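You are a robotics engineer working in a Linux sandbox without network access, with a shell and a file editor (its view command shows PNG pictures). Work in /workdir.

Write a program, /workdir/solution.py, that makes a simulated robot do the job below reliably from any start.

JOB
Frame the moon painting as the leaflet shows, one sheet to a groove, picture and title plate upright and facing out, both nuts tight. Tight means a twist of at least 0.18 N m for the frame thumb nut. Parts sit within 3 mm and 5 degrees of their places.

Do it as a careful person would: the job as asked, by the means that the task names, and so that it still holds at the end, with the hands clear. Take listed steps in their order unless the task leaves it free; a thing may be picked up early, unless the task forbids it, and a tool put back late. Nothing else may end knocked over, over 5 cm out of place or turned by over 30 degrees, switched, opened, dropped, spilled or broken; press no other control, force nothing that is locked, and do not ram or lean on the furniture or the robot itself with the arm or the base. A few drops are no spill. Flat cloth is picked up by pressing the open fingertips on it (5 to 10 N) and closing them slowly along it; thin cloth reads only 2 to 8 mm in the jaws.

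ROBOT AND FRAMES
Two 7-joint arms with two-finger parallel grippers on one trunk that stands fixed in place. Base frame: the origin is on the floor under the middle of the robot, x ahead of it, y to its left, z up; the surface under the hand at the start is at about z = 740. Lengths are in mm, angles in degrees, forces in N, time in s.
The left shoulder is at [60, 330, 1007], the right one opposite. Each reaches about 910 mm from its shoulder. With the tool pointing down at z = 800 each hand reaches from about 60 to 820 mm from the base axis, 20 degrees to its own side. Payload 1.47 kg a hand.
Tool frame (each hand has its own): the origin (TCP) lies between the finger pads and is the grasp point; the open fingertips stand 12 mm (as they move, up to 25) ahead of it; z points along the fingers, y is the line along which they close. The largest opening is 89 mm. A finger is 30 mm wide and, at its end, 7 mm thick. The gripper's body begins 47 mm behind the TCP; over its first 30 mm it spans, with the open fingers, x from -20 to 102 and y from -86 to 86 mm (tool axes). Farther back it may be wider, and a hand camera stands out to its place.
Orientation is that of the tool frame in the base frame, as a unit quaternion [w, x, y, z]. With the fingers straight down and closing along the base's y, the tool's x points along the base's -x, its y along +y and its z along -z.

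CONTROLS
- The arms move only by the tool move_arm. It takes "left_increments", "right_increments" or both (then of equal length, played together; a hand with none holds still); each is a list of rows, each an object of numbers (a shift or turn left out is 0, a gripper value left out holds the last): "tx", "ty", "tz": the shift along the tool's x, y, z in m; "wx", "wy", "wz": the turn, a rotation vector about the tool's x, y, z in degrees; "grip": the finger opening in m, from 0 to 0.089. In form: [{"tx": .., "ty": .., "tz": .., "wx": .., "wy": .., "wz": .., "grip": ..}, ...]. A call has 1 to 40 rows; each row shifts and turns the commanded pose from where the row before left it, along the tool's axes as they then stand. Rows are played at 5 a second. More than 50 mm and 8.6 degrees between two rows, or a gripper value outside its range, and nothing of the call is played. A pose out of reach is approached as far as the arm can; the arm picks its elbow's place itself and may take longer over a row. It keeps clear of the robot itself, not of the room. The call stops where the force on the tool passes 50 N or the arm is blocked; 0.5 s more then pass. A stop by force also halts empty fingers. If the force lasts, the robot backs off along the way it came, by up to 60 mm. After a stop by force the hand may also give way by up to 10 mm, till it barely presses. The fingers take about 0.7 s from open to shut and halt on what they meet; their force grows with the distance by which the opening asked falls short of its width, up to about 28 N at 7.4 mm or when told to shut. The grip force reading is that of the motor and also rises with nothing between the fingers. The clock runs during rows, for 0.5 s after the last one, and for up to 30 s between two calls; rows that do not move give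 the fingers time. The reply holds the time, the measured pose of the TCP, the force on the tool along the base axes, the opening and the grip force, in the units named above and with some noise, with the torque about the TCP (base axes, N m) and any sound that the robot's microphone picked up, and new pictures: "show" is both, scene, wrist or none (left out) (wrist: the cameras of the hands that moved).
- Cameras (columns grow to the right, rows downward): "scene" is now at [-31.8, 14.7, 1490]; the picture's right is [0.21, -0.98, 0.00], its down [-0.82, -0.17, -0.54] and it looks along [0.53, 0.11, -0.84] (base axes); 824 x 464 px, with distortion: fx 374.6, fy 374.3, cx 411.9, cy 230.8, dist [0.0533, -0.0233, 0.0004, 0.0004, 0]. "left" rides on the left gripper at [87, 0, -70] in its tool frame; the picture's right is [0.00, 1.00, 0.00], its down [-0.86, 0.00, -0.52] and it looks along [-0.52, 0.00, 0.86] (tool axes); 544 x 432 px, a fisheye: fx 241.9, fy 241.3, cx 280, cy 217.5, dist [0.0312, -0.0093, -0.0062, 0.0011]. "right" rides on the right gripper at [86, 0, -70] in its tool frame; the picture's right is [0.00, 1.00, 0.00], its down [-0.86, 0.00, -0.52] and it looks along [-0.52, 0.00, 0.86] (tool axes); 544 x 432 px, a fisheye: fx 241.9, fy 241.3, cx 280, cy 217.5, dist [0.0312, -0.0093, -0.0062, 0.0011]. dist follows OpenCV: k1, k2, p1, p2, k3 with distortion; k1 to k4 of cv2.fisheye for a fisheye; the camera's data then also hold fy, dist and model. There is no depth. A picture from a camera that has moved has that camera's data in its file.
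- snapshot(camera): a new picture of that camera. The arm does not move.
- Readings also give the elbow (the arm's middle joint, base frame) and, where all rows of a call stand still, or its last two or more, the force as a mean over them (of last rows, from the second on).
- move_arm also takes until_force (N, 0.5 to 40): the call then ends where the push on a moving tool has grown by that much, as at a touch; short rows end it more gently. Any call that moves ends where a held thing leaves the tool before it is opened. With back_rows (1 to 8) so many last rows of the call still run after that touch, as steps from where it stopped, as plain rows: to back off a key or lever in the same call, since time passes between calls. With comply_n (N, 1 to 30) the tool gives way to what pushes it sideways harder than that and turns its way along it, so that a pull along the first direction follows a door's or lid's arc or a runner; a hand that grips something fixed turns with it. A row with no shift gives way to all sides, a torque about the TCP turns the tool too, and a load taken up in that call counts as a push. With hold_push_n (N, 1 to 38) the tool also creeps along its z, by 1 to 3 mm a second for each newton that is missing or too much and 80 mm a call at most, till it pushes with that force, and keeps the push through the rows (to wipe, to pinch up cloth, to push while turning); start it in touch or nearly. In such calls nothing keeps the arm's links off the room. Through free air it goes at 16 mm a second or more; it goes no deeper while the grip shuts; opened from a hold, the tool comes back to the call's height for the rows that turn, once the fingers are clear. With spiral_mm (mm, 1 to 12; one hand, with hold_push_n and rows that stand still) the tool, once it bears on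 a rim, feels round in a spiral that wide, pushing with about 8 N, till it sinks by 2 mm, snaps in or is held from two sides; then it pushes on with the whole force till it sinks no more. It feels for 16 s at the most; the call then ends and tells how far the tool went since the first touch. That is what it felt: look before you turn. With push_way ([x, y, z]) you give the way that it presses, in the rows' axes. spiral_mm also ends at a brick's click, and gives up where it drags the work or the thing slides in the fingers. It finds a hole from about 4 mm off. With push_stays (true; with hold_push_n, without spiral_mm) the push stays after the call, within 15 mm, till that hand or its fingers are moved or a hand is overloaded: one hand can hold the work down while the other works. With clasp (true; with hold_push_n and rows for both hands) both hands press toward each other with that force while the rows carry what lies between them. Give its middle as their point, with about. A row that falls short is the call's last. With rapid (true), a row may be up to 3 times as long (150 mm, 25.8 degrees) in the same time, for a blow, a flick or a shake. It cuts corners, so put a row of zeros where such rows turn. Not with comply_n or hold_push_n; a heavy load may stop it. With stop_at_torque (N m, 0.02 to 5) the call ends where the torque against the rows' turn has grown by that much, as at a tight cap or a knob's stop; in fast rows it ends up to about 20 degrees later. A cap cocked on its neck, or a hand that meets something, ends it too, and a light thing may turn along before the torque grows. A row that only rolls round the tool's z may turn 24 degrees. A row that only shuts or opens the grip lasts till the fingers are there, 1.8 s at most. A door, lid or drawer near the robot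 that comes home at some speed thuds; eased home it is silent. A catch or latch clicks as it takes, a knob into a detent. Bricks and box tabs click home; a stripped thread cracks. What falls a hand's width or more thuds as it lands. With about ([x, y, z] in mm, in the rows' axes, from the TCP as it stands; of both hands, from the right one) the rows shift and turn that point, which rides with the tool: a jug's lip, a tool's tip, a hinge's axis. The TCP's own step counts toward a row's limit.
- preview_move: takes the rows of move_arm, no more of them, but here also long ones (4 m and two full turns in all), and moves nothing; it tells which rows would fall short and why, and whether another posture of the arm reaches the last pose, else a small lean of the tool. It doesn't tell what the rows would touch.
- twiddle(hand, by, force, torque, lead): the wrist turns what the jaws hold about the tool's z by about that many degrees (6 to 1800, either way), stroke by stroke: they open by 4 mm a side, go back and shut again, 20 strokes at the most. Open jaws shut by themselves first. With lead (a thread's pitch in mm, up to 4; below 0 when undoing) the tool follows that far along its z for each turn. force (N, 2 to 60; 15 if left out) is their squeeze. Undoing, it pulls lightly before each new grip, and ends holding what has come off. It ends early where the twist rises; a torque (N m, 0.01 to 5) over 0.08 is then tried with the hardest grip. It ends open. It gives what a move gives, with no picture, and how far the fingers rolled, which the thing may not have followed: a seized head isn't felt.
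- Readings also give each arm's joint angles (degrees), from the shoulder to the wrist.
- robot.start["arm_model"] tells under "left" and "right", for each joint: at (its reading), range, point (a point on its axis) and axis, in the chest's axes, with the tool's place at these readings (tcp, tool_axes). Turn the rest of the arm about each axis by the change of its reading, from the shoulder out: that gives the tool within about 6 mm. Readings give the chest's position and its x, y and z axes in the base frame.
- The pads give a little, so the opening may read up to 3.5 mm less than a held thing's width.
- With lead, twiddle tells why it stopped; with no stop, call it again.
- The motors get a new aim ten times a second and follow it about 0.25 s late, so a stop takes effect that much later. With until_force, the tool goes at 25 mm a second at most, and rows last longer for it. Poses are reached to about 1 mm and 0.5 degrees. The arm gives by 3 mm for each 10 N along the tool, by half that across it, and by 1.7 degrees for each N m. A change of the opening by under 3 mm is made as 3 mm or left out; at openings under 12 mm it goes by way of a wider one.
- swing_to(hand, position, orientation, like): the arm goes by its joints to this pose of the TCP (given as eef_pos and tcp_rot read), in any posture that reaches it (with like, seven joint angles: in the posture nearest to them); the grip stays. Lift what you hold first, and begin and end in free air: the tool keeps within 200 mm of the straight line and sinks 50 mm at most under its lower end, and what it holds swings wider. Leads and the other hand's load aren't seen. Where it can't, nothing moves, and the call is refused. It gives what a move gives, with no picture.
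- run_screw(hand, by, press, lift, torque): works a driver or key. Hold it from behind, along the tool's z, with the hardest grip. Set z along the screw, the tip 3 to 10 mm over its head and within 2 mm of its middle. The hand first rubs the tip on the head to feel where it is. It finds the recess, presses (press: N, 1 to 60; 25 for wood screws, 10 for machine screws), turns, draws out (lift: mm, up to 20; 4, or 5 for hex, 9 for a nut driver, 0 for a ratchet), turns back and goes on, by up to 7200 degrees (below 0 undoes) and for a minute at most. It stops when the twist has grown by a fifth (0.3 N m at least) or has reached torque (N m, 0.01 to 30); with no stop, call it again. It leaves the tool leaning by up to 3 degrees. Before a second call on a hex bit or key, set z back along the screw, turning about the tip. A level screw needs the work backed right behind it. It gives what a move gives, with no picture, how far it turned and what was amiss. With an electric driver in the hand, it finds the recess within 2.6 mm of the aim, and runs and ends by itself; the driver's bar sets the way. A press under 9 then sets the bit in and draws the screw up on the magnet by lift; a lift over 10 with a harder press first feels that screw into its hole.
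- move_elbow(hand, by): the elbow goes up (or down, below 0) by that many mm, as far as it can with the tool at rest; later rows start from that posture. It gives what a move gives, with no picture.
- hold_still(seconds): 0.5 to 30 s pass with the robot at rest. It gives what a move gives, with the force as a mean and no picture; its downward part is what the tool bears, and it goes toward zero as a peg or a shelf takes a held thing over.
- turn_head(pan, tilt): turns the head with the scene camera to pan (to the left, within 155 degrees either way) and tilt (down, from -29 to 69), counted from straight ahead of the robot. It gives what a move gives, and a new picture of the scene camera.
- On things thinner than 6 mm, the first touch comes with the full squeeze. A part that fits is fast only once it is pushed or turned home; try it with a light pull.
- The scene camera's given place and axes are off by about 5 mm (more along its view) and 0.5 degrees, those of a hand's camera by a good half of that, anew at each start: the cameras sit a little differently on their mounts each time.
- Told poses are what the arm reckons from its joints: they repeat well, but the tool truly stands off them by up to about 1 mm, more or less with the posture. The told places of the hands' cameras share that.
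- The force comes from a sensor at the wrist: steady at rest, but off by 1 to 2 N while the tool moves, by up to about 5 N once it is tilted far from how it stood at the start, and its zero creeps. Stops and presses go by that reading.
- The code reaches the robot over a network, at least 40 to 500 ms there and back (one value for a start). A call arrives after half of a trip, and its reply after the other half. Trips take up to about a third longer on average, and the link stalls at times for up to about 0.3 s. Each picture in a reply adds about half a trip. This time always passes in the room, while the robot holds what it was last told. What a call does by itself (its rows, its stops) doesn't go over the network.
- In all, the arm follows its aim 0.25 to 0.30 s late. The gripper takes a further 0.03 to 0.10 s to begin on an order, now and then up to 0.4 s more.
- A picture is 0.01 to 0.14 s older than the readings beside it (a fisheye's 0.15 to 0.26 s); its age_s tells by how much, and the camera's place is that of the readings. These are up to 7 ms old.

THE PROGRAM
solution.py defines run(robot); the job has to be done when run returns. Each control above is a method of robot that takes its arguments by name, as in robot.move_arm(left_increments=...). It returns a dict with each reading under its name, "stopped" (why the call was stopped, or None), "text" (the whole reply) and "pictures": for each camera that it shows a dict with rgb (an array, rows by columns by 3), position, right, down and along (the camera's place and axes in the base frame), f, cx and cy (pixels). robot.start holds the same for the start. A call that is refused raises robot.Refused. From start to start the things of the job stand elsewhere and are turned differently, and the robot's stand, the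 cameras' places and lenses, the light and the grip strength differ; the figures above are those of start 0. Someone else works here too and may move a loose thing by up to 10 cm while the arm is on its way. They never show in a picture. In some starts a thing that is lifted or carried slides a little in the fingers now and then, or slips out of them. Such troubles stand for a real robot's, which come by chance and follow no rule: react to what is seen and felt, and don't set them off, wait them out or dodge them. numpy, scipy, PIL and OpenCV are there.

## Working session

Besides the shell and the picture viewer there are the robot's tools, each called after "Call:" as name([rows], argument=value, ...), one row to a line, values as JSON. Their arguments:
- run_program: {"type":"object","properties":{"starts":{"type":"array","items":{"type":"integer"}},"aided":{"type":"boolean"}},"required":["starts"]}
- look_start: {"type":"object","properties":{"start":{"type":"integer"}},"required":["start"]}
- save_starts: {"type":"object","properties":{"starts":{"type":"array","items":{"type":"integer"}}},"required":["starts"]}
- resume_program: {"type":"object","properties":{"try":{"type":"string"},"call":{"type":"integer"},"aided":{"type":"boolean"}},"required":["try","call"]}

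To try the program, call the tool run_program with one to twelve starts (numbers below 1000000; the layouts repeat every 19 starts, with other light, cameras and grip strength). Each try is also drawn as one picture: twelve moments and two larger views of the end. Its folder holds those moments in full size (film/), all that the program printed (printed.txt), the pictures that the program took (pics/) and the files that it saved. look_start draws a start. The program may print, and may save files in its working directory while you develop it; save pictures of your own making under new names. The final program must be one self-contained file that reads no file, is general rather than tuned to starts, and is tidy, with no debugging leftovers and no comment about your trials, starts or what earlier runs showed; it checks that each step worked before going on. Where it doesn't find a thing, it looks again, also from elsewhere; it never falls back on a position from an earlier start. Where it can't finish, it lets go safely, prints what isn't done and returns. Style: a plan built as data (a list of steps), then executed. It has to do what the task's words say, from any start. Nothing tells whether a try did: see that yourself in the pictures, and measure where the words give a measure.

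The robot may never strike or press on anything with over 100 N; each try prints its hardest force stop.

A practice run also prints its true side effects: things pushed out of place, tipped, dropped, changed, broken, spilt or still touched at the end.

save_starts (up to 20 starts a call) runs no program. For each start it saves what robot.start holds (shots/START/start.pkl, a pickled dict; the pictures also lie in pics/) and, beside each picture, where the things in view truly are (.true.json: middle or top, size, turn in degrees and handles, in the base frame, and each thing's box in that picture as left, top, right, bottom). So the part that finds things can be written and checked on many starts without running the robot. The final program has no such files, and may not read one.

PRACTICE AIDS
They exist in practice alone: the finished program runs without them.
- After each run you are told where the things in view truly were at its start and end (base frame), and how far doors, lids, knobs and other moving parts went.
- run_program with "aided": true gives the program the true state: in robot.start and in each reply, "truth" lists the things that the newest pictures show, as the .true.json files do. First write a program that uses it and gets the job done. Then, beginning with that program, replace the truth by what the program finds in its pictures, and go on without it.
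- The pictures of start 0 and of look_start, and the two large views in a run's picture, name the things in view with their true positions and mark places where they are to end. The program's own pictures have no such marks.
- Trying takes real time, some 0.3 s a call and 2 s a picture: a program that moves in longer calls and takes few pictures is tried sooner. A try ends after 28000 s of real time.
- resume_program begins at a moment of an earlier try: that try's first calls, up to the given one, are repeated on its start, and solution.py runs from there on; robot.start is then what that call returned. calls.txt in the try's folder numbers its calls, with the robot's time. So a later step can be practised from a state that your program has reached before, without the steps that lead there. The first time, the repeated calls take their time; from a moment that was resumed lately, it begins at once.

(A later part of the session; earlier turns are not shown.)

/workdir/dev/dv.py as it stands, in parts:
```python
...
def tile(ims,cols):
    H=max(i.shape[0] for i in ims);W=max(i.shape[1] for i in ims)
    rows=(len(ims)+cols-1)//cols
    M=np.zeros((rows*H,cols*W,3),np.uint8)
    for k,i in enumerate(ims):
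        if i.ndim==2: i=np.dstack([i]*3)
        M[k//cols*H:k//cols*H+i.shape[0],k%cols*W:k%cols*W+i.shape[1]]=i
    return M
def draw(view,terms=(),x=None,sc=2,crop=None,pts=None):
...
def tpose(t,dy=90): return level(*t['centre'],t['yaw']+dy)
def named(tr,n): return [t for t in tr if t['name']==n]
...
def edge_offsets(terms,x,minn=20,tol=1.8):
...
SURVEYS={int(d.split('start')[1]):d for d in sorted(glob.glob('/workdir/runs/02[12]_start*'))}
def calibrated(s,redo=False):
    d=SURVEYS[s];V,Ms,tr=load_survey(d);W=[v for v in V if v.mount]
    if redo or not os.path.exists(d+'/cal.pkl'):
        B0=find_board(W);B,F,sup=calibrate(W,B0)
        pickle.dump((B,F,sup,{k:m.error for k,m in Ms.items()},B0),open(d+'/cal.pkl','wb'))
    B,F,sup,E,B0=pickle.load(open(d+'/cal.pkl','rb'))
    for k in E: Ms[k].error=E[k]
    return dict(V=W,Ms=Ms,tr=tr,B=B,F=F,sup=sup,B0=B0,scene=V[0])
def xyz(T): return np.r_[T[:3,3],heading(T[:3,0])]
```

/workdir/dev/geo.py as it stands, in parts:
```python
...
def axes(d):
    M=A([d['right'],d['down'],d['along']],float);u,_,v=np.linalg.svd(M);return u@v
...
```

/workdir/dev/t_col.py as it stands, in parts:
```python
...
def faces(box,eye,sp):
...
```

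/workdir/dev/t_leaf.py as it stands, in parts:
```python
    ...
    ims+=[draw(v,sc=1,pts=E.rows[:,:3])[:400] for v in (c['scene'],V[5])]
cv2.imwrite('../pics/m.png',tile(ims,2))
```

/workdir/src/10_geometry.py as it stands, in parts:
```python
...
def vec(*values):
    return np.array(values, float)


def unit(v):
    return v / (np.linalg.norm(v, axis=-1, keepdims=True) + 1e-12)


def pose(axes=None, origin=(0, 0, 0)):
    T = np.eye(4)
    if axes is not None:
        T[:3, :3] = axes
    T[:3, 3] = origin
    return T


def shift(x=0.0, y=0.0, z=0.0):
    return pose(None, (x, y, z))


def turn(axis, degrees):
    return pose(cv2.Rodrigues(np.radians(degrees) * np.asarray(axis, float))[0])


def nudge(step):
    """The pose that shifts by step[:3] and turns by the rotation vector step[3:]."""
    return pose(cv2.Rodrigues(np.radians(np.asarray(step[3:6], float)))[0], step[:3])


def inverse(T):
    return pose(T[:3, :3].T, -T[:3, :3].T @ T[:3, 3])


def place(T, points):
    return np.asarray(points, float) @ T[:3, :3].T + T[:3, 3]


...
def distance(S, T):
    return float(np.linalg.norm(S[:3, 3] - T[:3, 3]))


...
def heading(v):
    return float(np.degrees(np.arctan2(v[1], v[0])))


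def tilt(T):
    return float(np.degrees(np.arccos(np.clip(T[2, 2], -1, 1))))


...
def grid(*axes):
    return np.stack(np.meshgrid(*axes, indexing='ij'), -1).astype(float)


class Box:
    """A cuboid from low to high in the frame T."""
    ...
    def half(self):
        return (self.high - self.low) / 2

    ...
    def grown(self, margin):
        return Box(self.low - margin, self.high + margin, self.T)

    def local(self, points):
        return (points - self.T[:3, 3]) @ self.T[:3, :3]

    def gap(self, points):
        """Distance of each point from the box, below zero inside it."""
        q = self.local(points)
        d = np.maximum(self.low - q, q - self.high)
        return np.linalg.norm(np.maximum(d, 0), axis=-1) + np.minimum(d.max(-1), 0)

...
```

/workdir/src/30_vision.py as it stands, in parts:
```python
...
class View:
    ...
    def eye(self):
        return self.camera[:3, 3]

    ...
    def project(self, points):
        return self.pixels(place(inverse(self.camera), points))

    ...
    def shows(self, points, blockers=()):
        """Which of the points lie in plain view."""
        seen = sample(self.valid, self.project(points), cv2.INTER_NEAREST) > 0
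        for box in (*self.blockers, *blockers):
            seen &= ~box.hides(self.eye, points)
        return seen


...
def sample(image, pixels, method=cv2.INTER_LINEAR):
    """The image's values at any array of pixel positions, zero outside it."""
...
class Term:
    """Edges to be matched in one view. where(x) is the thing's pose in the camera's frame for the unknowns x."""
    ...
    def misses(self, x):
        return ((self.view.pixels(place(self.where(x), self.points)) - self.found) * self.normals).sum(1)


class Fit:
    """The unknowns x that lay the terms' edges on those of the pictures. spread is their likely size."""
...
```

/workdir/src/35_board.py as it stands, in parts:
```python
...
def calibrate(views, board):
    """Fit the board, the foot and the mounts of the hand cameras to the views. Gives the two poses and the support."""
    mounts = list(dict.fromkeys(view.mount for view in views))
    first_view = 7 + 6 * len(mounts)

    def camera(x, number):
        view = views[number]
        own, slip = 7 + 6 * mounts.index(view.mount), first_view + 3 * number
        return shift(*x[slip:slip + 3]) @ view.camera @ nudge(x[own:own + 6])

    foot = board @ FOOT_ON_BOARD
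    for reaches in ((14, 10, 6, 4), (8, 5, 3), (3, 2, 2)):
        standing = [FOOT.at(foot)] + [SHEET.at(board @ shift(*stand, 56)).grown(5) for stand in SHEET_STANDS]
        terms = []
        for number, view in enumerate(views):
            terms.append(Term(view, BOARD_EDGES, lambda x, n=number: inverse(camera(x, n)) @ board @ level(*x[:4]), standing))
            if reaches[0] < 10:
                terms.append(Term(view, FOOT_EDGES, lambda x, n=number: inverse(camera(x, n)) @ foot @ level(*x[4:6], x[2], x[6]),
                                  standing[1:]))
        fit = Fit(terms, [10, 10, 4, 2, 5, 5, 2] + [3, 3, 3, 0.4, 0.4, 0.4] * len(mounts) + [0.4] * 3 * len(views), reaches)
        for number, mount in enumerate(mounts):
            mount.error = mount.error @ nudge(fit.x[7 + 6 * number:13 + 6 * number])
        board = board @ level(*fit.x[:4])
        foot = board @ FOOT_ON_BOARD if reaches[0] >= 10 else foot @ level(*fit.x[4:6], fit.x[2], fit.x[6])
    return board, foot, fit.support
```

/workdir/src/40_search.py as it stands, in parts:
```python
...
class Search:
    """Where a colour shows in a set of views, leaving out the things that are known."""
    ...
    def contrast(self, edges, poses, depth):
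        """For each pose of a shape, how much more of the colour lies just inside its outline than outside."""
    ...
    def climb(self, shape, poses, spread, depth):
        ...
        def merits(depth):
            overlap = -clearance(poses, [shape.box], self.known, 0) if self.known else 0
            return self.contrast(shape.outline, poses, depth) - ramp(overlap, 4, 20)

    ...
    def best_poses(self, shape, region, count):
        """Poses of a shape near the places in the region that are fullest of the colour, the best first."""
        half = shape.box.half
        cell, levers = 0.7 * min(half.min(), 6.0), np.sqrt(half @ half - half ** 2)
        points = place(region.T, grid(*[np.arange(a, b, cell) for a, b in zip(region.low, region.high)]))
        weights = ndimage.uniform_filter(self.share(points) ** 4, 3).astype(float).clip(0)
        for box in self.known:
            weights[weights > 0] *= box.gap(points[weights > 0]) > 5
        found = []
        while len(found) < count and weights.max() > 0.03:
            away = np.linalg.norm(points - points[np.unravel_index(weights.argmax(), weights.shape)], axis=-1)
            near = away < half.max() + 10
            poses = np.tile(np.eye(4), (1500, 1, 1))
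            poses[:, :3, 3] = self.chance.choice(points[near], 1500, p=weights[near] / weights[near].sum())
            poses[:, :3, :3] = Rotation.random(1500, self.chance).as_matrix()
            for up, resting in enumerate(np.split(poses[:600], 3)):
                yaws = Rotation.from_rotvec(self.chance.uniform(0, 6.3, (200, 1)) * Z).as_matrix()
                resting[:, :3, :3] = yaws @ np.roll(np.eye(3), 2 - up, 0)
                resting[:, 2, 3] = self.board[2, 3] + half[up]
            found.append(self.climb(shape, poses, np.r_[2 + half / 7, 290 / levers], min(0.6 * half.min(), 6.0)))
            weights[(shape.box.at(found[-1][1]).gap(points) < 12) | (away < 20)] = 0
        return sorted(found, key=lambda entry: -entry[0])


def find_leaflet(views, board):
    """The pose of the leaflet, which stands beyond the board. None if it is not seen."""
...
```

View /workdir/pics/m.png

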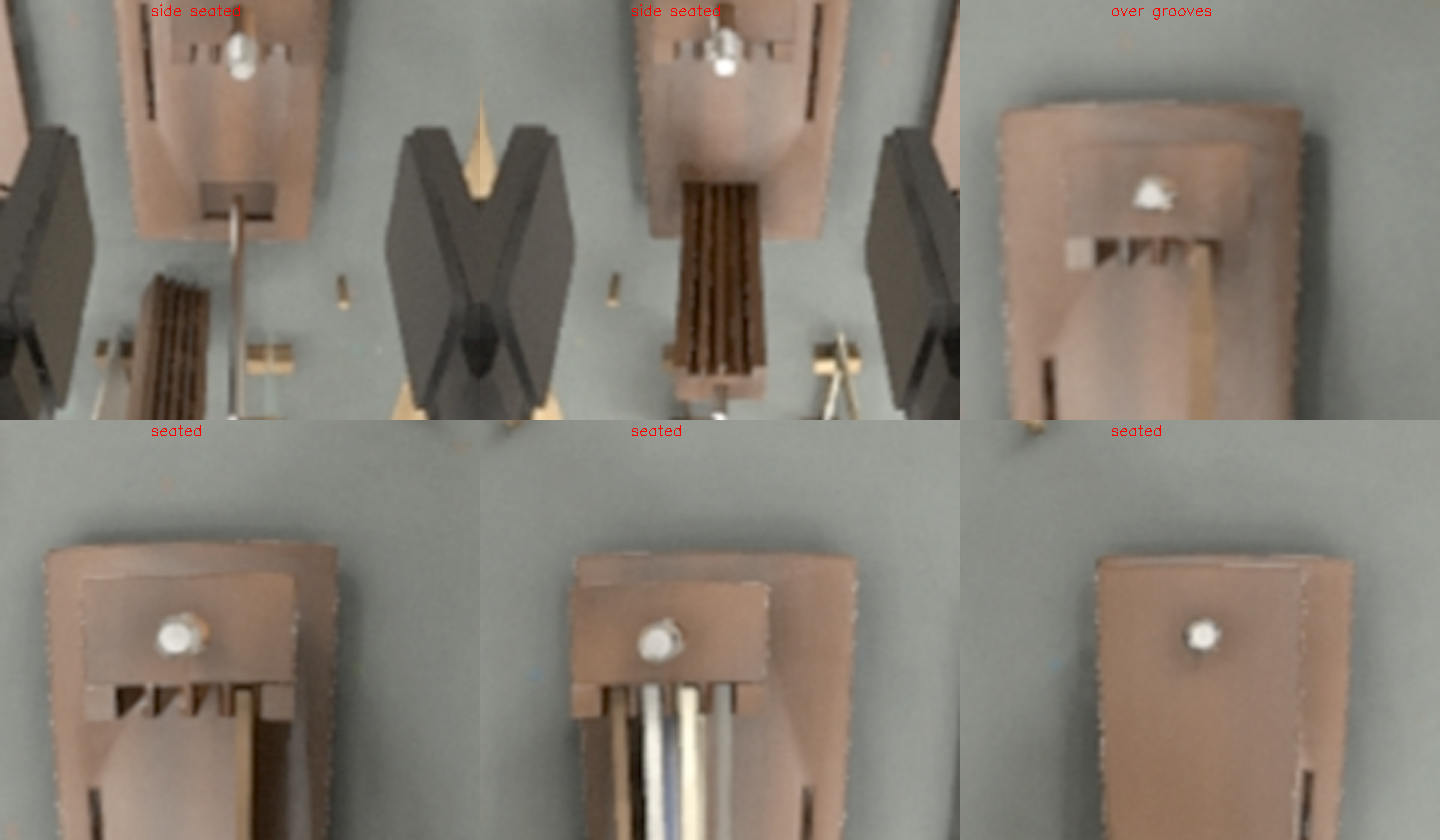

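```bash
cd /workdir && cat > src/20_things.py <<'E'
# ---------------------------------------------------------------- edge models

class Edges:
    """Points on the edges of a thing, with the edge's direction and the normals of its two faces.

    A point with two normals counts where it lies on the outline, one with a single normal (a rim,
    a mark) wherever its face is seen.
    """

    def __init__(self, rows=()):
        self.rows = np.vstack([np.zeros((0, 12)), *rows])
        self.points = self.rows[:, :3]

    def __add__(self, other):
        return Edges([self.rows, other.rows])

    def at(self, T):
        rows = (self.rows.reshape(-1, 3) @ T[:3, :3].T).reshape(-1, 12)
        rows[:, :3] += T[:3, 3]
        return Edges([rows])

    def where(self, test):
        return Edges([self.rows[test(*self.points.T)]])

    def seen_from(self, eye):
        points, along, first, second = np.split(self.rows, 4, axis=1)
        sight = unit(eye - points)
        a, b = (first * sight).sum(1), (second * sight).sum(1)
        keep = np.where(second.any(1), (a > 0) != (b > 0), a > 0.2)
        return points[keep], along[keep]


def line(start, end, spacing, first, second=(0, 0, 0), trim=1.5):
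    start, end = np.asarray(start, float), np.asarray(end, float)
    length = np.linalg.norm(end - start)
    steps = np.linspace(trim, length - trim, max(2, int(length / spacing))) / length
    rest = np.tile(np.r_[unit(end - start), first, second], (len(steps), 1))
    return Edges([np.c_[start + steps[:, None] * (end - start), rest]])


def rim(x, y, z, half_x, half_y, spacing):
    corners = [vec(x + a * half_x, y + b * half_y, z) for a, b in ((-1, -1), (1, -1), (1, 1), (-1, 1))]
    return sum((line(corners[i - 1], corners[i], spacing, Z) for i in range(4)), Edges())


def circle(x, y, z, radius, count, normal=Z, outline=False):
    """A level circle: a mark on a face, or with outline the edge of a cylinder's end."""
    angles = np.linspace(0, 2 * np.pi, count, endpoint=False)
    out = np.c_[np.cos(angles), np.sin(angles), 0 * angles]
    return Edges([np.c_[vec(x, y, z) + radius * out, np.cross(Z, out), np.tile(normal, (count, 1)), out * outline]])


def bore(x, y, half_length, radius):
    """The two mouths of an upright hole."""
    return circle(x, y, half_length, radius, 16, Z) + circle(x, y, -half_length, radius, 16, -Z)


def box_edges(box, spacing):
    edges, ends = Edges(), (box.low, box.high)
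    for i in range(3):
        j, k = (i + 1) % 3, (i + 2) % 3
        if box.high[i] - box.low[i] < 4:
            continue
        for a, b in itertools.product((0, 1), repeat=2):
            start, end = box.low.copy(), box.high.copy()
            start[j] = end[j] = ends[a][j]
            start[k] = end[k] = ends[b][k]
            edges += line(start, end, spacing, np.eye(3)[j] * (2 * a - 1), np.eye(3)[k] * (2 * b - 1))
    return edges.at(box.T)


class Shape(Box):
    """A kind of thing: its box, all the edges that pictures show of it, and a few on its outline."""

    def __init__(self, box, edges=None, marks=Edges(), spacing=3.0):
        super().__init__(box.low, box.high, box.T)
        edges = box_edges(box, spacing) if edges is None else edges
        self.edges, self.outline = edges + marks, Edges([edges.rows[::max(1, len(edges.rows) // 45)]])


def centred(*size):
    return Box(-vec(*size) / 2, vec(*size) / 2)


# ---------------------------------------------------------------- the things of the job
# The board's frame lies in the middle of its top, x away from the robot and z up. The foot's and the
# leaflet's lie on their bases, with the same axes. The other parts have theirs in their middles.

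TABLE_HEIGHT = 740.0
BOARD = Shape(Box((-160, -400, -12), (160, 400, 0)), rim(0, 0, 0, 160, 400, 12))
SHEET_STANDS = ((60, 290), (-45, -290), (-45, 290), (60, -290))
PLATE_STAND, STAND_FLOOR = (-115, -190), 4.0
FIXTURES = ([Box((x - 13, y - 52, 0), (x + 13, y + 52, 12)) for x, y in SHEET_STANDS]
            + [Box((-12, -27, 0), (12, 27, 11), shift(*PLATE_STAND))]
            + [Box((100, y - 5, 0), (110, y + 5, 22)) for y in (170, -170)])
LEAFLET = Shape(Box((0, -210, 0), (3, 210, 297), turn(Y, 27)))

FOOT_ON_BOARD, FOOT_TOP = shift(30), 21.5
FRAME_X, ROD_Y, ROD_TOP, POCKET_Y = 8.0, 83.8, 153.0, 81.8
SLOT_X, FLOOR = -32.1, 16.0                         # pockets and slot have their floor at the same height
GROOVES = (9.75, 3.25, -3.25, -9.75)                # from the back of the frame to its front
FOOT = Shape(Box((-45, -110, 0), (45, 110, FOOT_TOP)), spacing=4,
             marks=rim(SLOT_X, 0, FOOT_TOP, 1.75, 31.25, 4).where(lambda x, y, z: abs(y) < 31))
RODS = [Box((FRAME_X - 3, y - 3, FLOOR), (FRAME_X + 3, y + 3, ROD_TOP)) for y in (ROD_Y, -ROD_Y)]

SIDE = Shape(centred(25, 36, 112), marks=bore(-2, 0, 56, 3.5),          # grooves toward +x, their mouths at +z
             edges=box_edges(centred(25, 36, 112), 3).where(lambda x, y, z: (x < 12) | (abs(y) > 13)))
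SHEET = Shape(centred(2, 148, 105), spacing=5)                          # its front toward -x
RAIL = Shape(centred(40, 196, 14), marks=bore(0, ROD_Y, 7, 3.5) + bore(0, -ROD_Y, 7, 3.5), spacing=4)
NUT = Shape(centred(26, 26, 14), circle(0, 0, 7, 13, 32, Z, True) + circle(0, 0, -7, 13, 32, -Z, True), bore(0, 0, 7, 3))
PLATE = Shape(centred(2, 60, 22), spacing=2)                            # its front toward -x


E
sed -i 's/BOARD_EDGES/BOARD.edges/; s/FOOT_EDGES/FOOT.edges/; s/\[0.4\] \* 3 \* len(views)/[0.7] * 3 * len(views)/' src/35_board.py
sed -i 's/\[shape.box\]/[shape]/; s/shape\.box\./shape./g' src/40_search.py
cat > src/45_parts.py <<'E'
# ---------------------------------------------------------------- locating the parts

def locate(edges, T, views, blockers, spread, reaches=(8, 5, 3, 2, 2), axes=None):
    """The pose near T that lays the edges on those of the views, and the fit.

    spread tells how far it may be off: shifts along the axes and turns about them.
    """
    pivot = pose(axes, T[:3, 3])
    rest, slips = inverse(pivot) @ T, len(views) > 1

    def in_view(number):
        seen = inverse(views[number].camera) @ pivot
        return lambda x: seen @ nudge(x[:6] + (np.r_[x[6 + 3 * number:9 + 3 * number], 0, 0, 0] if slips else 0)) @ rest

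    terms = [Term(view, edges, in_view(number), blockers) for number, view in enumerate(views)]
    fit = Fit(terms, [*spread] + [0.5] * 3 * len(views) * slips, reaches)
    return pivot @ nudge(fit.x[:6]) @ rest, fit


def nearest_views(views, T, count):
    views = [view for view in views if view.shows(T[None, :3, 3])[0]]
    return sorted(views, key=lambda view: distance(view.camera, T))[:count]


def laid_flat(shape, T, board):
    """The pose next to T in which the shape lies on a face, on the board or on the table beside it."""
    up = 2 if shape is NUT or shape is RAIL else int(np.abs(T[2, :3]).argmax())
    way = T[:3, up] * np.sign(T[2, up])
    flat = turn(unit(np.cross(way, Z)), np.degrees(np.arccos(min(way[2], 1.0)))) @ pose(T[:3, :3])
    on_board = (np.abs(BOARD.at(board).local(T[:3, 3]))[:2] < BOARD.high[:2]).all()
    return shift(T[0, 3], T[1, 3], board[2, 3] + shape.half[up] + (0 if on_board else BOARD.low[2])) @ flat


def pin_down(shape, rough, views, blockers, board):
    """The exact pose of a loose part and its support. It lies flat unless the views speak against that."""
    flat, fit = locate(shape.edges, laid_flat(shape, rough, board), views, blockers, (4, 4, 0.5, 0.2, 0.2, 8))
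    best = (flat, fit.support, fit.support + 0.08)
    if fit.support < 0.85:
        if shape is NUT:
            starts = [pose(None, rough[:3, 3]) @ turn(Z, yaw) @ turn(Y, lean) for yaw in range(0, 360, 45) for lean in (25, 50, 75)]
        else:
            starts = [rough @ turn(axis, by) for axis, by in ((Z, 0), (Z, 30), (Z, -30), (Z, 90), (X, 10), (X, -10), (Y, 10), (Y, -10))]
        for start in starts:
            T, fit = locate(shape.edges, start, views, blockers, (4, 4, 4, 8, 8, 8), (6, 4, 3, 2, 2))
            if fit.support > best[2]:
                best = (T, fit.support, fit.support)
    return best[:2]


def ribbing(views, T, face, blockers):
    """How strongly a face of a side (+1 or -1 along its x) is striped by grooves. None if it is not seen."""
    across = np.arange(-13, 13, 0.5)
    points = place(T, grid([12.5 * face], across, np.arange(-48, 49, 4))[0])
    wave = np.exp(2j * np.pi * across / (GROOVES[0] - GROOVES[1])) * np.hanning(len(across))
    strengths = []
    for view in views:
        pixels = view.project(points)
        seen = view.shows(points, blockers).all(0) & (face * unit(view.eye - points[0]) @ T[:3, 0] > 0.2)
        along = unit(np.gradient(pixels[0], axis=0))[:, ::-1] * (1, -1)
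        seen &= np.abs(((pixels[-1] - pixels[0]) * along).sum(1)) > 14
        if seen.sum() > 5:
            shade = np.log(sample(view.rgb.mean(2, dtype=np.float32), pixels[:, seen]) + 8).mean(1)
            strengths.append(abs((shade - shade.mean()) @ wave) / np.abs(wave).sum())
    return float(np.mean(sorted(strengths)[-2:])) if strengths else None


E
cat > dev/t_parts.py <<'E'
from dv import *
import time
for s in (map(int,sys.argv[1:]) if sys.argv[1:] else SURVEYS):
    c=calibrated(s);V,B,F,tr=c['V'],c['B'],c['F'],c['tr']
    t0=time.time()
    L,sc=find_leaflet(V+[c['scene']],B)
    Lt=tpose(named(tr,'picture frame leaflet')[0]);Lt[2,3]=740;Lt=Lt@shift(-96.5)
    print(s,s%19,'leaflet %.2f'%sc,xyz(inverse(Lt)@L).round(1),'%.1fs'%(time.time()-t0))
    known=[FOOT.at(F)]+[SHEET.at(B@shift(*st,56)).grown(3) for st in SHEET_STANDS]+[PLATE.at(B@shift(-115,-190,15)).grown(3)]+[b.at(B) for b in FIXTURES[:5]]
    leaf=Box((0,-210,0),(60,210,297),L@turn(Y,27))
    for name,shape,col,n,reg in (('frame top rail',RAIL,walnut,1,Box((-200,-440,0),(200,440,20),B)),('grooved frame side',SIDE,walnut,2,Box((-200,-440,0),(300,440,62),B)),('frame thumb nut',NUT,brass,2,Box((-200,-440,-8),(200,440,16),B))):
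        E=Search(V,col,B,known);E.known=known+[leaf]
        kept=[]
        for sc,T in E.best_poses(shape,reg,n+4):
            if any(shape.at(K).gap(T[:3,3])<8 for K in kept) or sc<0.2: continue
            kept.append(T)
            if len(kept)>n+1: break
            vs=nearest_views(V,T,6)
            T,sup=pin_down(shape,T,vs,known,B)
            ts=named(tr,name);d=[np.linalg.norm(T[:3,3]-t['centre']) for t in ts];t=ts[int(np.argmin(d))]
            ex=''
            if shape is SIDE: ex=' rib '+' '.join('-' if r is None else '%.3f'%r for r in (ribbing(V,T,f,known) for f in (1,-1)))+' yaw %.0f/%.0f'%(heading(T[:3,0]),t['yaw'])
            print('   %-10s c %.2f->%.2f sup %.2f off %5.1f tilt %2.0f/%2.0f'%(name[-9:],sc,E.contrast(shape.outline,T[None],2.5)[0],sup,min(d),min(tilt(T),180-tilt(T)),t['tilt'])+ex)
            if len(kept)<=n and shape is not NUT: known=known+[shape.at(T)]
    print('   time %.1f'%(time.time()-t0))
E
cd dev; export OMP_NUM_THREADS=1; (python3 t_parts.py 19 20 21 23 24 25 >/tmp/a 2>&1 & python3 t_parts.py 26 27 30 33 34 35 > /tmp/b 2>&1; wait); cat /tmp/a /tmp/b
```

```text
19 0 leaflet 0.43 [ 3.8  1.9 -0.9  0.5] 0.4s
    top rail  c 0.83->0.47 sup 0.79 off   2.1 tilt 30/ 0
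    top rail  c 0.32->0.16 sup 0.39 off 303.6 tilt 80/ 0
   rame side  c 0.48->0.47 sup 0.91 off   2.9 tilt 45/45 rib - 0.003 yaw 1/1
   rame side  c 0.36->0.31 sup 0.89 off   1.9 tilt 49/49 rib - - yaw 90/90
   rame side  c 0.27->-0.10 sup 0.42 off  57.3 tilt 90/45 rib - - yaw -3/1
   thumb nut  c 0.67->0.56 sup 0.68 off   2.1 tilt  0/ 0
   thumb nut  c 0.59->0.46 sup 0.65 off   1.1 tilt  0/ 0
   time 11.2
20 1 leaflet 0.29 [ 3.4  2.7 -0.6 -0. ] 0.3s
    top rail  c 0.78->0.65 sup 0.74 off   2.1 tilt  0/ 0
    top rail  c 0.34->0.28 sup 0.40 off 107.1 tilt 90/ 0
   rame side  c 0.65->0.64 sup 0.88 off   1.1 tilt  0/ 0 rib 0.146 - yaw 6/5
   rame side  c 0.64->0.65 sup 0.89 off   0.6 tilt  0/ 0 rib - 0.002 yaw 112/112
   rame side  c 0.34->0.30 sup 0.61 off 368.3 tilt 90/ 0 rib - - yaw 0/5
   thumb nut  c 0.74->0.58 sup 0.62 off   1.4 tilt  0/ 0
   thumb nut  c 0.69->0.53 sup 0.63 off   1.6 tilt  0/ 0
   time 10.3
21 2 leaflet 0.49 [ 1.  -0.9 -0.8 -0.2] 0.3s
    top rail  c 0.87->0.79 sup 0.75 off   1.4 tilt  0/ 0
    top rail  c 0.44->0.42 sup 0.39 off 210.5 tilt 89/ 0
   rame side  c 0.83->0.83 sup 0.87 off   1.9 tilt  0/ 0 rib 0.209 0.002 yaw 142/142
   rame side  c 0.36->0.34 sup 0.89 off   1.8 tilt 45/46 rib - 0.375 yaw -5/175
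   rame side  c 0.23->-0.03 sup 0.50 off  60.4 tilt 90/46 rib - - yaw 171/175
   thumb nut  c 0.80->0.67 sup 0.71 off   1.3 tilt  0/ 0
   thumb nut  c 0.72->0.55 sup 0.65 off   1.9 tilt  0/ 0
   time 10.9
23 4 leaflet 0.51 [ 2.5 -0.1 -0.4 -0.2] 0.4s
    top rail  c 0.79->0.73 sup 0.71 off   1.5 tilt  0/ 0
    top rail  c 0.44->0.39 sup 0.37 off 207.0 tilt 90/ 0
   rame side  c 0.79->0.80 sup 0.90 off   1.9 tilt  0/ 0 rib 0.083 0.002 yaw 6/6
   rame side  c 0.76->0.76 sup 0.88 off   0.3 tilt  0/ 0 rib 0.154 0.001 yaw 174/174
   rame side  c 0.36->-0.11 sup 0.46 off 205.6 tilt 90/ 0 rib - 0.005 yaw 158/6
   thumb nut  c 0.71->0.55 sup 0.61 off   1.0 tilt  0/ 0
   thumb nut  c 0.60->0.56 sup 0.68 off   3.6 tilt 45/23
   time 10.4
24 5 leaflet 0.48 [ 4.3  0.6 -0.3  1. ] 0.3s
    top rail  c 0.79->0.66 sup 0.75 off   1.4 tilt 12/ 0
    top rail  c 0.36->0.34 sup 0.31 off 240.2 tilt 88/ 0
   rame side  c 0.61->0.60 sup 0.76 off   3.0 tilt  0/ 0 rib 0.001 0.169 yaw -95/85
   rame side  c 0.55->0.55 sup 0.78 off   0.5 tilt  0/ 0 rib 0.002 - yaw -82/98
   rame side  c 0.31->0.22 sup 0.35 off 142.0 tilt 89/ 0 rib 0.007 - yaw 179/85
   thumb nut  c 0.60->0.46 sup 0.60 off   0.8 tilt  0/ 0
   thumb nut  c 0.45->0.38 sup 0.61 off   9.4 tilt 73/73
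   time 11.0
Traceback (most recent call last):
  File "/workdir/dev/t_parts.py", line 7, in <module>
    Lt=tpose(named(tr,'picture frame leaflet')[0]);Lt[2,3]=740;Lt=Lt@shift(-96.5)
             ~~~~~~~~~~~~~~~~~~~~~~~~~~~~~~~~~^^^
IndexError: list index out of range
Traceback (most recent call last):
  File "/workdir/dev/t_parts.py", line 7, in <module>
    Lt=tpose(named(tr,'picture frame leaflet')[0]);Lt[2,3]=740;Lt=Lt@shift(-96.5)
             ~~~~~~~~~~~~~~~~~~~~~~~~~~~~~~~~~^^^
IndexError: list index out of range
```

```bash
cd /workdir && cat > dev/t_model.py <<'E'
from dv import *
ims=[]
def crop(v,T,r,terms,x,sc):
    p=v.project(T[None,:3,3])[0];c=(max(0,p[0]-r),max(0,p[1]-r),p[0]+r,p[1]+r)
    return draw(v,terms,x,sc,c)
allt=[]
for s in (19,21,24):
    c=calibrated(s);V,B,F,tr=c['V'],c['B'],c['F'],c['tr']
    T=tpose(named(tr,'frame top rail')[0]);vs=nearest_views(V,T,6)
    T,fit=locate(RAIL.edges,T,vs,[FOOT.at(F)],(4,4,.5,.2,.2,8))
    print(s,fit.support,[round(float(h.mean()),2) for h in fit.hits]);edge_offsets(fit.terms,fit.x,30,2.5)
    if s==19: ims+=[crop(v,T,80,fit.terms,fit.x,3) for v in vs[:3]]
    T=tpose(named(tr,'frame thumb nut')[0]);vs=nearest_views(V,T,6)
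    T,fit=locate(NUT.edges,T,vs,[FOOT.at(F)],(4,4,.5,.2,.2,8))
    if s!=24: ims+=[crop(v,T,20,fit.terms,fit.x,12) for v in vs[:3]]
cv2.imwrite('../pics/m.png',tile(ims,3))
E
cd dev; python3 t_model.py
```

```text
19 0.6832921504974365 [0.56, 0.66, 0.93, 0.74, 0.52, 0.61]
('', 'x', (-98.0, 7.0)) 40 -> [-97.66   6.92] +- [0.19 0.41] rms 0.18
('', 'x', (98.0, 7.0)) 40 -> [98.02  5.83] +- [0.2  0.39] rms 0.20
('', 'y', (-20.0, -7.0)) 140 -> [-18.25  -9.36] +- [0.12 0.53] rms 0.44
('', 'y', (20.0, 7.0)) 257 -> [20.16  5.92] +- [0.12 0.38] rms 0.17
21 0.7441489696502686 [0.9, 0.9, 0.65, 0.79, 0.55, 0.6]
('', 'x', (-98.0, 7.0)) 42 -> [-97.46   7.09] +- [0.17 0.38] rms 0.10
('', 'x', (98.0, 7.0)) 41 -> [97.74  6.78] +- [0.2 0.4] rms 0.15
('', 'y', (-20.0, 7.0)) 270 -> [-19.91   6.77] +- [0.09 0.32] rms 0.16
('', 'y', (20.0, -7.0)) 185 -> [19.27 -6.04] +- [0.06 0.51] rms 0.49
24 0.6023839712142944 [0.91, 0.94, 0.49, 0.54, 0.23, 0.4]
('', 'x', (-98.0, 7.0)) 43 -> [-98.06   6.12] +- [0.19 0.41] rms 0.19
('', 'x', (98.0, 7.0)) 43 -> [96.71  8.21] +- [0.17 0.38] rms 0.27
('', 'y', (-20.0, 7.0)) 261 -> [-19.57   7.61] +- [0.09 0.39] rms 0.32
('', 'y', (20.0, -7.0)) 228 -> [19.45 -0.79] +- [0.06 0.36] rms 0.33
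```

View /workdir/pics/m.png

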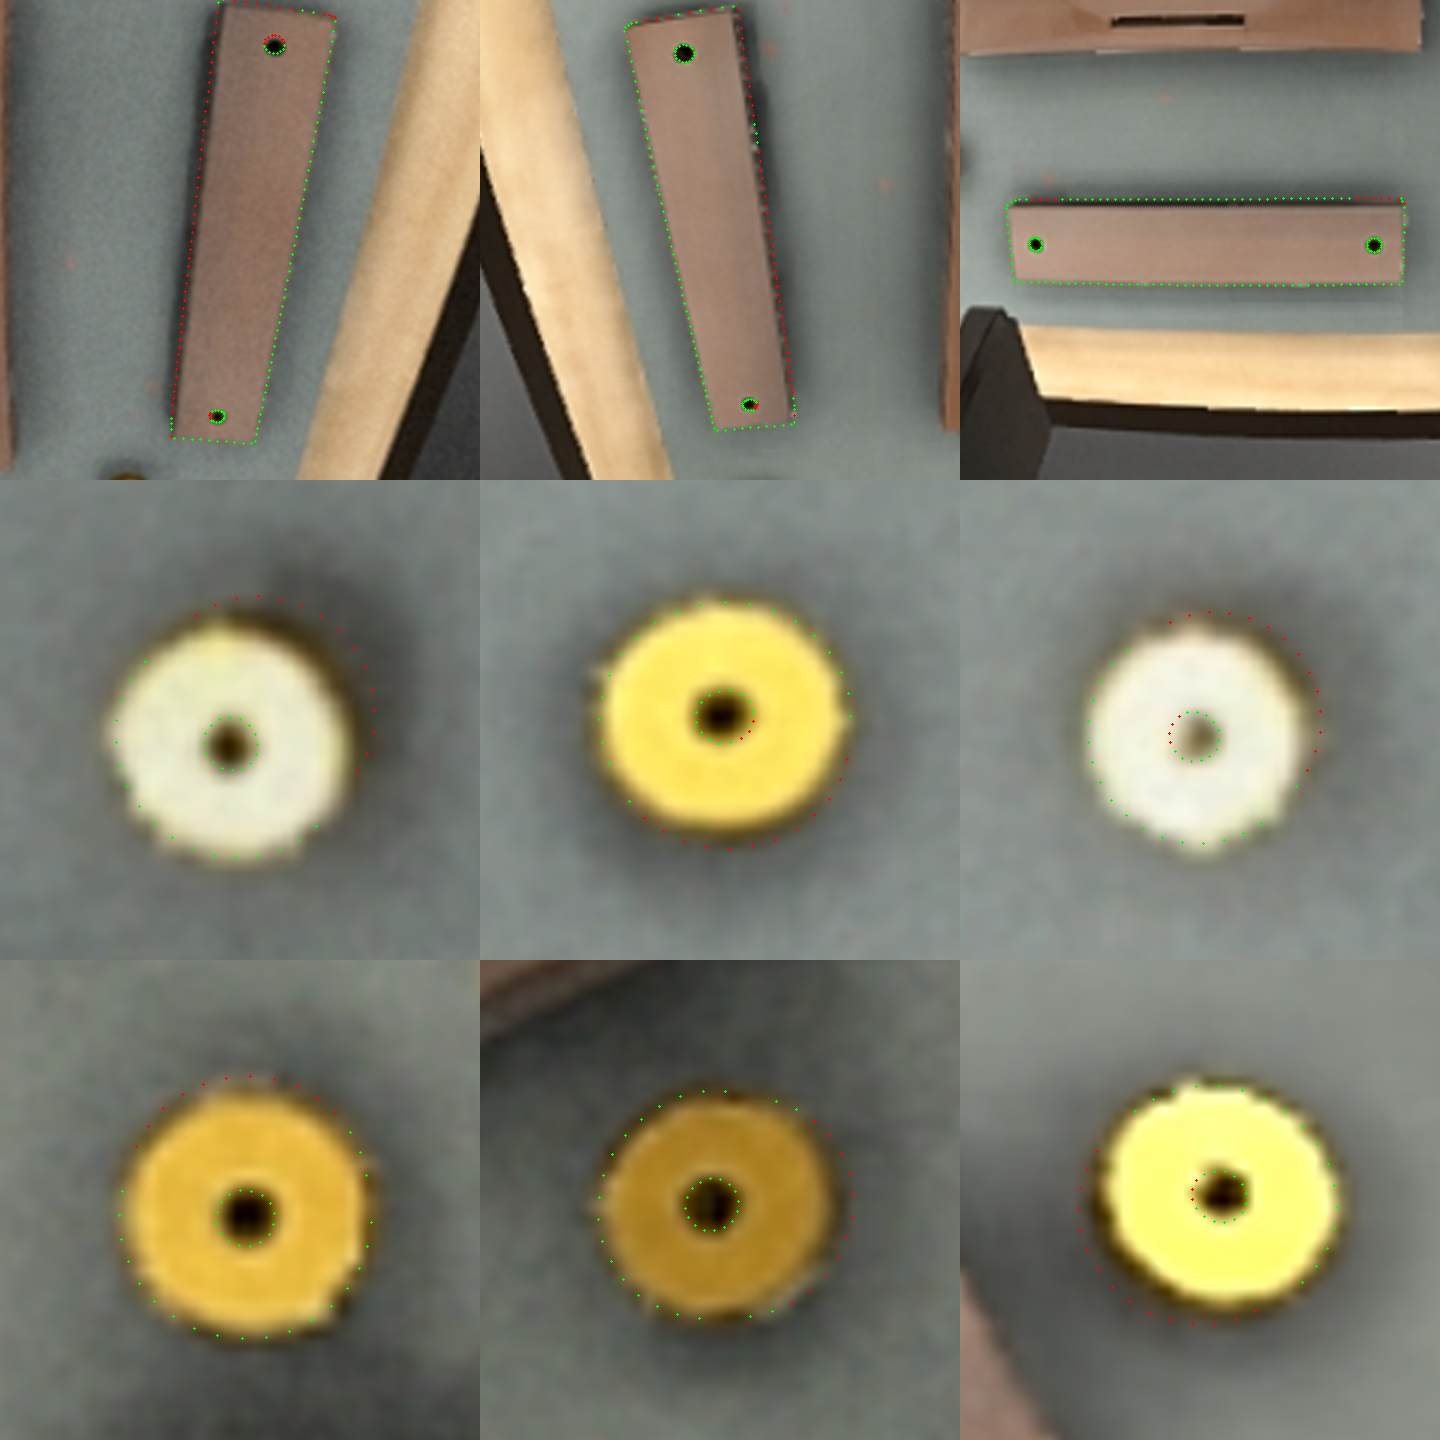

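```bash
cd /workdir && python3 - <<'E'
s=open('src/20_things.py').read()
a=s.index('class Shape');b=s.index('def centred')
s=s[:a]+'''class Shape(Box):
    """A kind of thing: its box, the edges that pictures show of it, and a few points on its outline."""

    def __init__(self, box, edges, outline=None):
        super().__init__(box.low, box.high, box.T)
        self.edges, self.outline = edges, outline or box_edges(box, box.half.sum() / 5)


'''+s[b:]
s=s.replace('''def bore(x, y, half_length, radius):
    """The two mouths of an upright hole."""
    return circle(x, y, half_length, radius, 16, Z) + circle(x, y, -half_length, radius, 16, -Z)
''','''def both_ends(edges):
    """The edges of a thing's top, and the same at its bottom."""
    return edges + edges.at(np.diag([1, 1, -1, 1]))
''')
s=s.replace('count, normal=Z, outline=False','count, outline=False').replace('np.tile(normal, (count, 1))','np.tile(Z, (count, 1))')
s=s.replace('LEAFLET = Shape(Box((0, -210, 0), (3, 210, 297), turn(Y, 27)))','LEAFLET = Shape(Box((0, -210, 0), (3, 210, 297), turn(Y, 27)), None)')
a=s.index('FOOT = Shape')
s=s[:a]+'''FOOT = Shape(Box((-45, -110, 0), (45, 110, FOOT_TOP)),
             rim(0, 0, FOOT_TOP, 45, 110, 4) + rim(SLOT_X, 0, FOOT_TOP, 1.75, 31.25, 4).where(lambda x, y, z: abs(y) < 31))
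RODS = [Box((FRAME_X - 3, y - 3, FLOOR), (FRAME_X + 3, y + 3, ROD_TOP)) for y in (ROD_Y, -ROD_Y)]

# A side has its grooves toward +x and their mouths at +z. The sheets and the plate face toward -x.
SIDE = Shape(centred(25, 36, 112), both_ends(circle(-2, 0, 56, 3.5, 16))
             + box_edges(centred(25, 36, 112), 3).where(lambda x, y, z: (x < 12) | (abs(y) > 13)))
SHEET = Shape(centred(2, 148, 105), box_edges(centred(2, 148, 105), 5))
RAIL = Shape(centred(40, 196, 14),
             both_ends(rim(0, 0, 7, 20, 98, 4) + circle(0, ROD_Y, 7, 3.5, 16) + circle(0, -ROD_Y, 7, 3.5, 16)))
NUT = Shape(centred(26, 26, 14), both_ends(circle(0, 0, 7, 12.6, 32) + circle(0, 0, 7, 2.7, 12)),
            both_ends(circle(0, 0, 7, 13, 14, outline=True)))
PLATE = Shape(centred(2, 60, 22), box_edges(centred(2, 60, 22), 2))


'''
open('src/20_things.py','w').write(s)
E
cat > dev/t_model.py <<'E'
from dv import *
import collections
acc=collections.defaultdict(list)
def radial(terms,x,c,r,tag):
    for t in terms:
        m=t.misses(x);T=t.where(x);q=t.points-np.r_[c,0];q[:,2]=0;rr=np.linalg.norm(q,axis=1);k=(abs(rr-r)<0.1)&(t.strength>.5)&(abs(m)<2)
        if k.sum()<6: continue
        base=t.view.pixels(place(T,t.points));d=((t.view.pixels(place(T,t.points+0.1*unit(q)))-base)*t.normals).sum(1)/0.1
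        acc[tag].append(r+np.mean(-m[k]/d[k]))
def rect(terms,x,hx,hy,tag):
    for t in terms:
        m=t.misses(x);T=t.where(x);base=t.view.pixels(place(T,t.points))
        for ax,h in ((0,hx),(1,hy)):
            o=[]
            for sg in (1,-1):
                k=(abs(t.points[:,ax]-sg*h)<0.01)&(t.strength>.5)&(abs(m)<2)
                d=((t.view.pixels(place(T,t.points+0.1*sg*np.eye(3)[ax]))-base)*t.normals).sum(1)/0.1
                if k.sum()>5: o.append(np.median(-m[k]/d[k]))
            if len(o)==2: acc[tag+'xy'[ax]].append(h+np.mean(o))
for s in SURVEYS:
    c=calibrated(s,True);V,B,F,tr=c['V'],c['B'],c['F'],c['tr']
    T=tpose(named(tr,'frame top rail')[0]);vs=nearest_views(V,T,6)
    T,fit=locate(RAIL.edges,T,vs,[FOOT.at(F)],(4,4,.5,.2,.2,8));o=[c['sup'],fit.support]
    rect(fit.terms,fit.x,20,98,'rail');radial(fit.terms,fit.x,(0,ROD_Y),3.5,'railhole')
    for t in named(tr,'frame thumb nut'):
        if t['tilt']>2: continue
        T=tpose(t);vs=nearest_views(V,T,6)
        T,fit=locate(NUT.edges,T,vs,[FOOT.at(F)],(4,4,.5,.2,.2,8));o+=[fit.support]
        radial(fit.terms,fit.x,(0,0),12.6,'nut');radial(fit.terms,fit.x,(0,0),2.7,'nuthole')
    T,fit=locate(FOOT.edges,F,nearest_views(V,F,8),[b.at(F) for b in RODS],(4,4,.5,.2,.2,8));o+=[fit.support];rect(fit.terms,fit.x,45,110,'foot')
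    print(s,np.round(o,2),xyz(inverse(B)@F),B[2,3].round(1))
for k,v in acc.items(): print(k,len(v),np.percentile(v,[10,50,90]))
E
cd dev; OMP_NUM_THREADS=1 python3 t_model.py
```

```text
19 [0.98 0.93 1.   0.96 1.  ] [29.94  0.19  0.   -0.06] 750.9
20 [0.92 0.92 0.93 0.95 1.  ] [29.86 -0.05  0.   -0.05] 750.6
21 [0.99 0.95 1.   0.97 0.99] [29.94  0.42  0.   -0.08] 750.8
23 [0.97 0.94 0.98 0.99] [29.79  0.07  0.   -0.04] 751.5
24 [0.95 0.77 0.91 0.99] [29.75 -0.42  0.   -0.1 ] 751.2
25 [0.97 0.82 0.97 0.97] [29.72 -0.8   0.   -0.06] 749.8
26 [0.98 0.98 0.98 1.   1.  ] [29.92 -0.31  0.   -0.07] 751.3
27 [0.97 0.88 0.98 0.99 0.98] [29.96 -0.01  0.   -0.06] 750.8
30 [0.98 0.93 0.99 0.88 0.97] [29.79  0.05  0.   -0.03] 750.0
33 [0.98 0.97 1.   0.97 1.  ] [29.93 -0.02  0.   -0.07] 751.8
34 [0.98 0.96 1.   1.   1.  ] [29.78  0.38  0.   -0.07] 751.9
35 [0.98 0.97 0.98 1.  ] [29.8  -0.4   0.   -0.03] 751.6
railx 72 [19.25 19.47 19.7 ]
raily 50 [97.27 97.61 97.95]
railhole 68 [2.58 2.74 2.95]
nut 120 [12.42 12.64 12.89]
nuthole 120 [2.1  2.34 2.56]
footx 96 [44.73 44.84 44.99]
footy 88 [109.69 109.9  110.11]
```

```bash
cd /workdir && sed -i 's/rim(0, 0, 7, 20, 98, 4) + circle(0, ROD_Y, 7, 3.5, 16) + circle(0, -ROD_Y, 7, 3.5, 16)/rim(0, 0, 7, 19.5, 97.6, 4) + circle(0, ROD_Y, 7, 2.9, 16) + circle(0, -ROD_Y, 7, 2.9, 16)/; s/circle(0, 0, 7, 2.7, 12)/circle(0, 0, 7, 2.45, 12)/; s/rim(0, 0, FOOT_TOP, 45, 110, 4)/rim(0, 0, FOOT_TOP, 44.85, 109.9, 4)/' src/20_things.py && cd dev && python3 - <<'E'
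s=open('t_parts.py').read()
s=s.replace("Lt=tpose(named(tr,'picture frame leaflet')[0]);Lt[2,3]=740;Lt=Lt@shift(-96.5)","Lt=L\n    for t in named(tr,'picture frame leaflet'): Lt=tpose(t);Lt[2,3]=740;Lt=Lt@shift(-96.5)")
s=s.replace("if len(kept)>n+1: break","if len(kept)>n+(shape is SIDE): break")
open('t_parts.py','w').write(s)
E
export OMP_NUM_THREADS=1; (python3 t_parts.py 19 23 24 25 20 >/tmp/a 2>&1 & python3 t_parts.py 26 27 30 34 35 > /tmp/b 2>&1; wait); cat /tmp/a /tmp/b
```

```text
19 0 leaflet 0.44 [ 3.5  1.1 -1.1  0.3] 0.3s
    top rail  c 0.75->0.75 sup 1.00 off   1.4 tilt  0/ 0
   rame side  c 0.45->0.52 sup 0.91 off   2.4 tilt 46/45 rib - 0.003 yaw 7/1
   rame side  c 0.36->0.41 sup 0.89 off   1.8 tilt 49/49 rib - - yaw -90/90
   rame side  c 0.31->0.21 sup 0.62 off  55.3 tilt 87/49 rib 0.002 - yaw -17/90
   thumb nut  c 0.67->0.56 sup 0.99 off   2.1 tilt  0/ 0
   thumb nut  c 0.58->0.46 sup 1.00 off   1.0 tilt  0/ 0
   time 6.2
23 4 leaflet 0.52 [ 2.6  0.2 -0.5 -0.5] 0.3s
    top rail  c 0.71->0.74 sup 0.99 off   1.4 tilt  0/ 0
   rame side  c 0.79->0.78 sup 0.90 off   1.9 tilt  0/ 0 rib 0.083 0.002 yaw 6/6
   rame side  c 0.74->0.74 sup 0.88 off   0.5 tilt  0/ 0 rib 0.154 0.001 yaw 174/174
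   rame side  c 0.36->-0.06 sup 0.41 off 199.2 tilt 90/ 0 rib - - yaw -17/6
   thumb nut  c 0.72->0.54 sup 0.99 off   0.7 tilt  0/ 0
   thumb nut  c 0.61->0.39 sup 0.80 off   2.5 tilt 20/23
   time 6.5
24 5 leaflet 0.47 [ 4.1  0.6 -0.8  1.1] 0.3s
    top rail  c 0.74->0.72 sup 0.86 off   2.1 tilt  0/ 0
   rame side  c 0.60->0.56 sup 0.81 off   2.9 tilt  0/ 0 rib 0.001 0.170 yaw -96/85
   rame side  c 0.56->0.55 sup 0.80 off   1.1 tilt  0/ 0 rib 0.002 - yaw -82/98
   rame side  c 0.30->0.11 sup 0.40 off 153.0 tilt 90/ 0 rib - - yaw -0/85
   thumb nut  c 0.61->0.48 sup 0.91 off   0.9 tilt  0/ 0
   thumb nut  c 0.44->0.32 sup 0.66 off  11.7 tilt 77/73
   time 7.6
25 6 leaflet 0.45 [ 0.  0.  0. -0.] 0.3s
    top rail  c 0.77->0.77 sup 0.99 off   2.9 tilt  0/ 0
   rame side  c 0.79->0.76 sup 0.81 off   2.7 tilt  0/ 0 rib 0.002 0.168 yaw 179/-2
   rame side  c 0.71->0.66 sup 0.78 off   2.4 tilt  0/ 0 rib 0.320 - yaw 163/159
   rame side  c 0.38->0.36 sup 0.65 off 236.2 tilt 90/ 0 rib - 0.013 yaw -169/-2
   thumb nut  c 0.69->0.50 sup 0.92 off   2.4 tilt  0/ 0
   thumb nut  c 0.58->0.46 sup 0.81 off   1.4 tilt 52/53
   time 7.6
20 1 leaflet 0.28 [ 4.8  2.9 -1.4 -0.1] 0.3s
    top rail  c 0.74->0.71 sup 0.98 off   2.2 tilt  0/ 0
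   rame side  c 0.65->0.62 sup 0.81 off   1.7 tilt  0/ 0 rib - 0.109 yaw -174/5
   rame side  c 0.61->0.61 sup 0.89 off   1.4 tilt  0/ 0 rib - 0.002 yaw 112/112
   rame side  c 0.32->0.00 sup 0.44 off 377.9 tilt 90/ 0 rib - - yaw 180/5
   thumb nut  c 0.75->0.59 sup 0.91 off   2.0 tilt  0/ 0
   thumb nut  c 0.69->0.53 sup 0.94 off   2.1 tilt  0/ 0
   time 5.7
26 7 leaflet 0.50 [ 0.  0.  0. -0.] 0.3s
    top rail  c 0.77->0.77 sup 0.99 off   1.8 tilt  0/ 0
   rame side  c 0.63->0.58 sup 0.83 off   1.5 tilt  0/ 0 rib 0.002 - yaw 32/-149
   rame side  c 0.37->0.33 sup 0.91 off   1.1 tilt 54/54 rib 0.224 - yaw 167/166
   rame side  c 0.32->0.16 sup 0.44 off  29.3 tilt 18/54 rib - - yaw -84/166
   thumb nut  c 0.77->0.63 sup 1.00 off   2.1 tilt  0/ 0
   thumb nut  c 0.70->0.53 sup 0.99 off   1.8 tilt  0/ 0
   time 6.3
27 8 leaflet 0.52 [ 3.2  1.4 -1.2 -0.7] 0.3s
    top rail  c 0.81->0.79 sup 1.00 off   1.6 tilt  0/ 0
   rame side  c 0.63->0.57 sup 0.92 off   1.1 tilt  0/ 0 rib 0.273 - yaw -54/-53
   rame side  c 0.45->0.38 sup 0.77 off   1.3 tilt 85/84 rib 0.232 - yaw -115/-116
   rame side  c 0.24->0.22 sup 0.35 off 235.3 tilt 57/84 rib - - yaw 178/-116
   thumb nut  c 0.75->0.59 sup 1.00 off   1.8 tilt  0/ 0
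   thumb nut  c 0.71->0.55 sup 1.00 off   1.3 tilt  0/ 0
   time 5.7
30 11 leaflet 0.53 [ 0.  0.  0. -0.] 0.3s
    top rail  c 0.51->0.74 sup 0.98 off   1.8 tilt  0/ 0
   rame side  c 0.80->0.78 sup 0.81 off   2.0 tilt  0/ 0 rib 0.097 - yaw -134/-134
   rame side  c 0.61->0.54 sup 0.68 off   2.0 tilt  0/ 0 rib 0.001 - yaw 77/-102
   rame side  c 0.36->-0.10 sup 0.49 off 239.5 tilt 90/ 0 rib - - yaw 10/-134
   thumb nut  c 0.58->0.41 sup 0.95 off   2.2 tilt  0/ 0
   thumb nut  c 0.57->0.43 sup 0.99 off   2.0 tilt  0/ 0
   time 6.1
34 15 leaflet 0.58 [ 0.  0.  0. -0.] 0.3s
    top rail  c 0.78->0.77 sup 0.98 off   1.3 tilt  0/ 0
   rame side  c 0.69->0.67 sup 0.90 off   0.7 tilt  0/ 0 rib - - yaw -163/-164
   rame side  c 0.54->0.48 sup 0.94 off   0.4 tilt  0/ 0 rib 0.171 - yaw 100/100
   rame side  c 0.39->0.34 sup 0.54 off 377.3 tilt 90/ 0 rib 0.011 - yaw -3/100
   thumb nut  c 0.78->0.66 sup 1.00 off   1.1 tilt  0/ 0
   thumb nut  c 0.76->0.61 sup 1.00 off   1.6 tilt  0/ 0
   time 5.4
35 16 leaflet 0.52 [ 1.7 -0.6 -0.4  0.2] 0.3s
    top rail  c 0.79->0.79 sup 1.00 off   0.8 tilt  0/ 0
   rame side  c 0.63->0.62 sup 0.73 off   0.5 tilt  0/ 0 rib 0.002 0.198 yaw 79/-100
   rame side  c 0.39->0.26 sup 0.91 off   0.7 tilt 90/90 rib - - yaw -97/-97
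   rame side  c 0.29->0.19 sup 0.36 off  37.2 tilt 58/ 0 rib - - yaw -60/-100
   thumb nut  c 0.66->0.49 sup 0.98 off   0.8 tilt  0/ 0
   thumb nut  c 0.63->0.38 sup 0.88 off   1.4 tilt 23/26
   time 7.0
```

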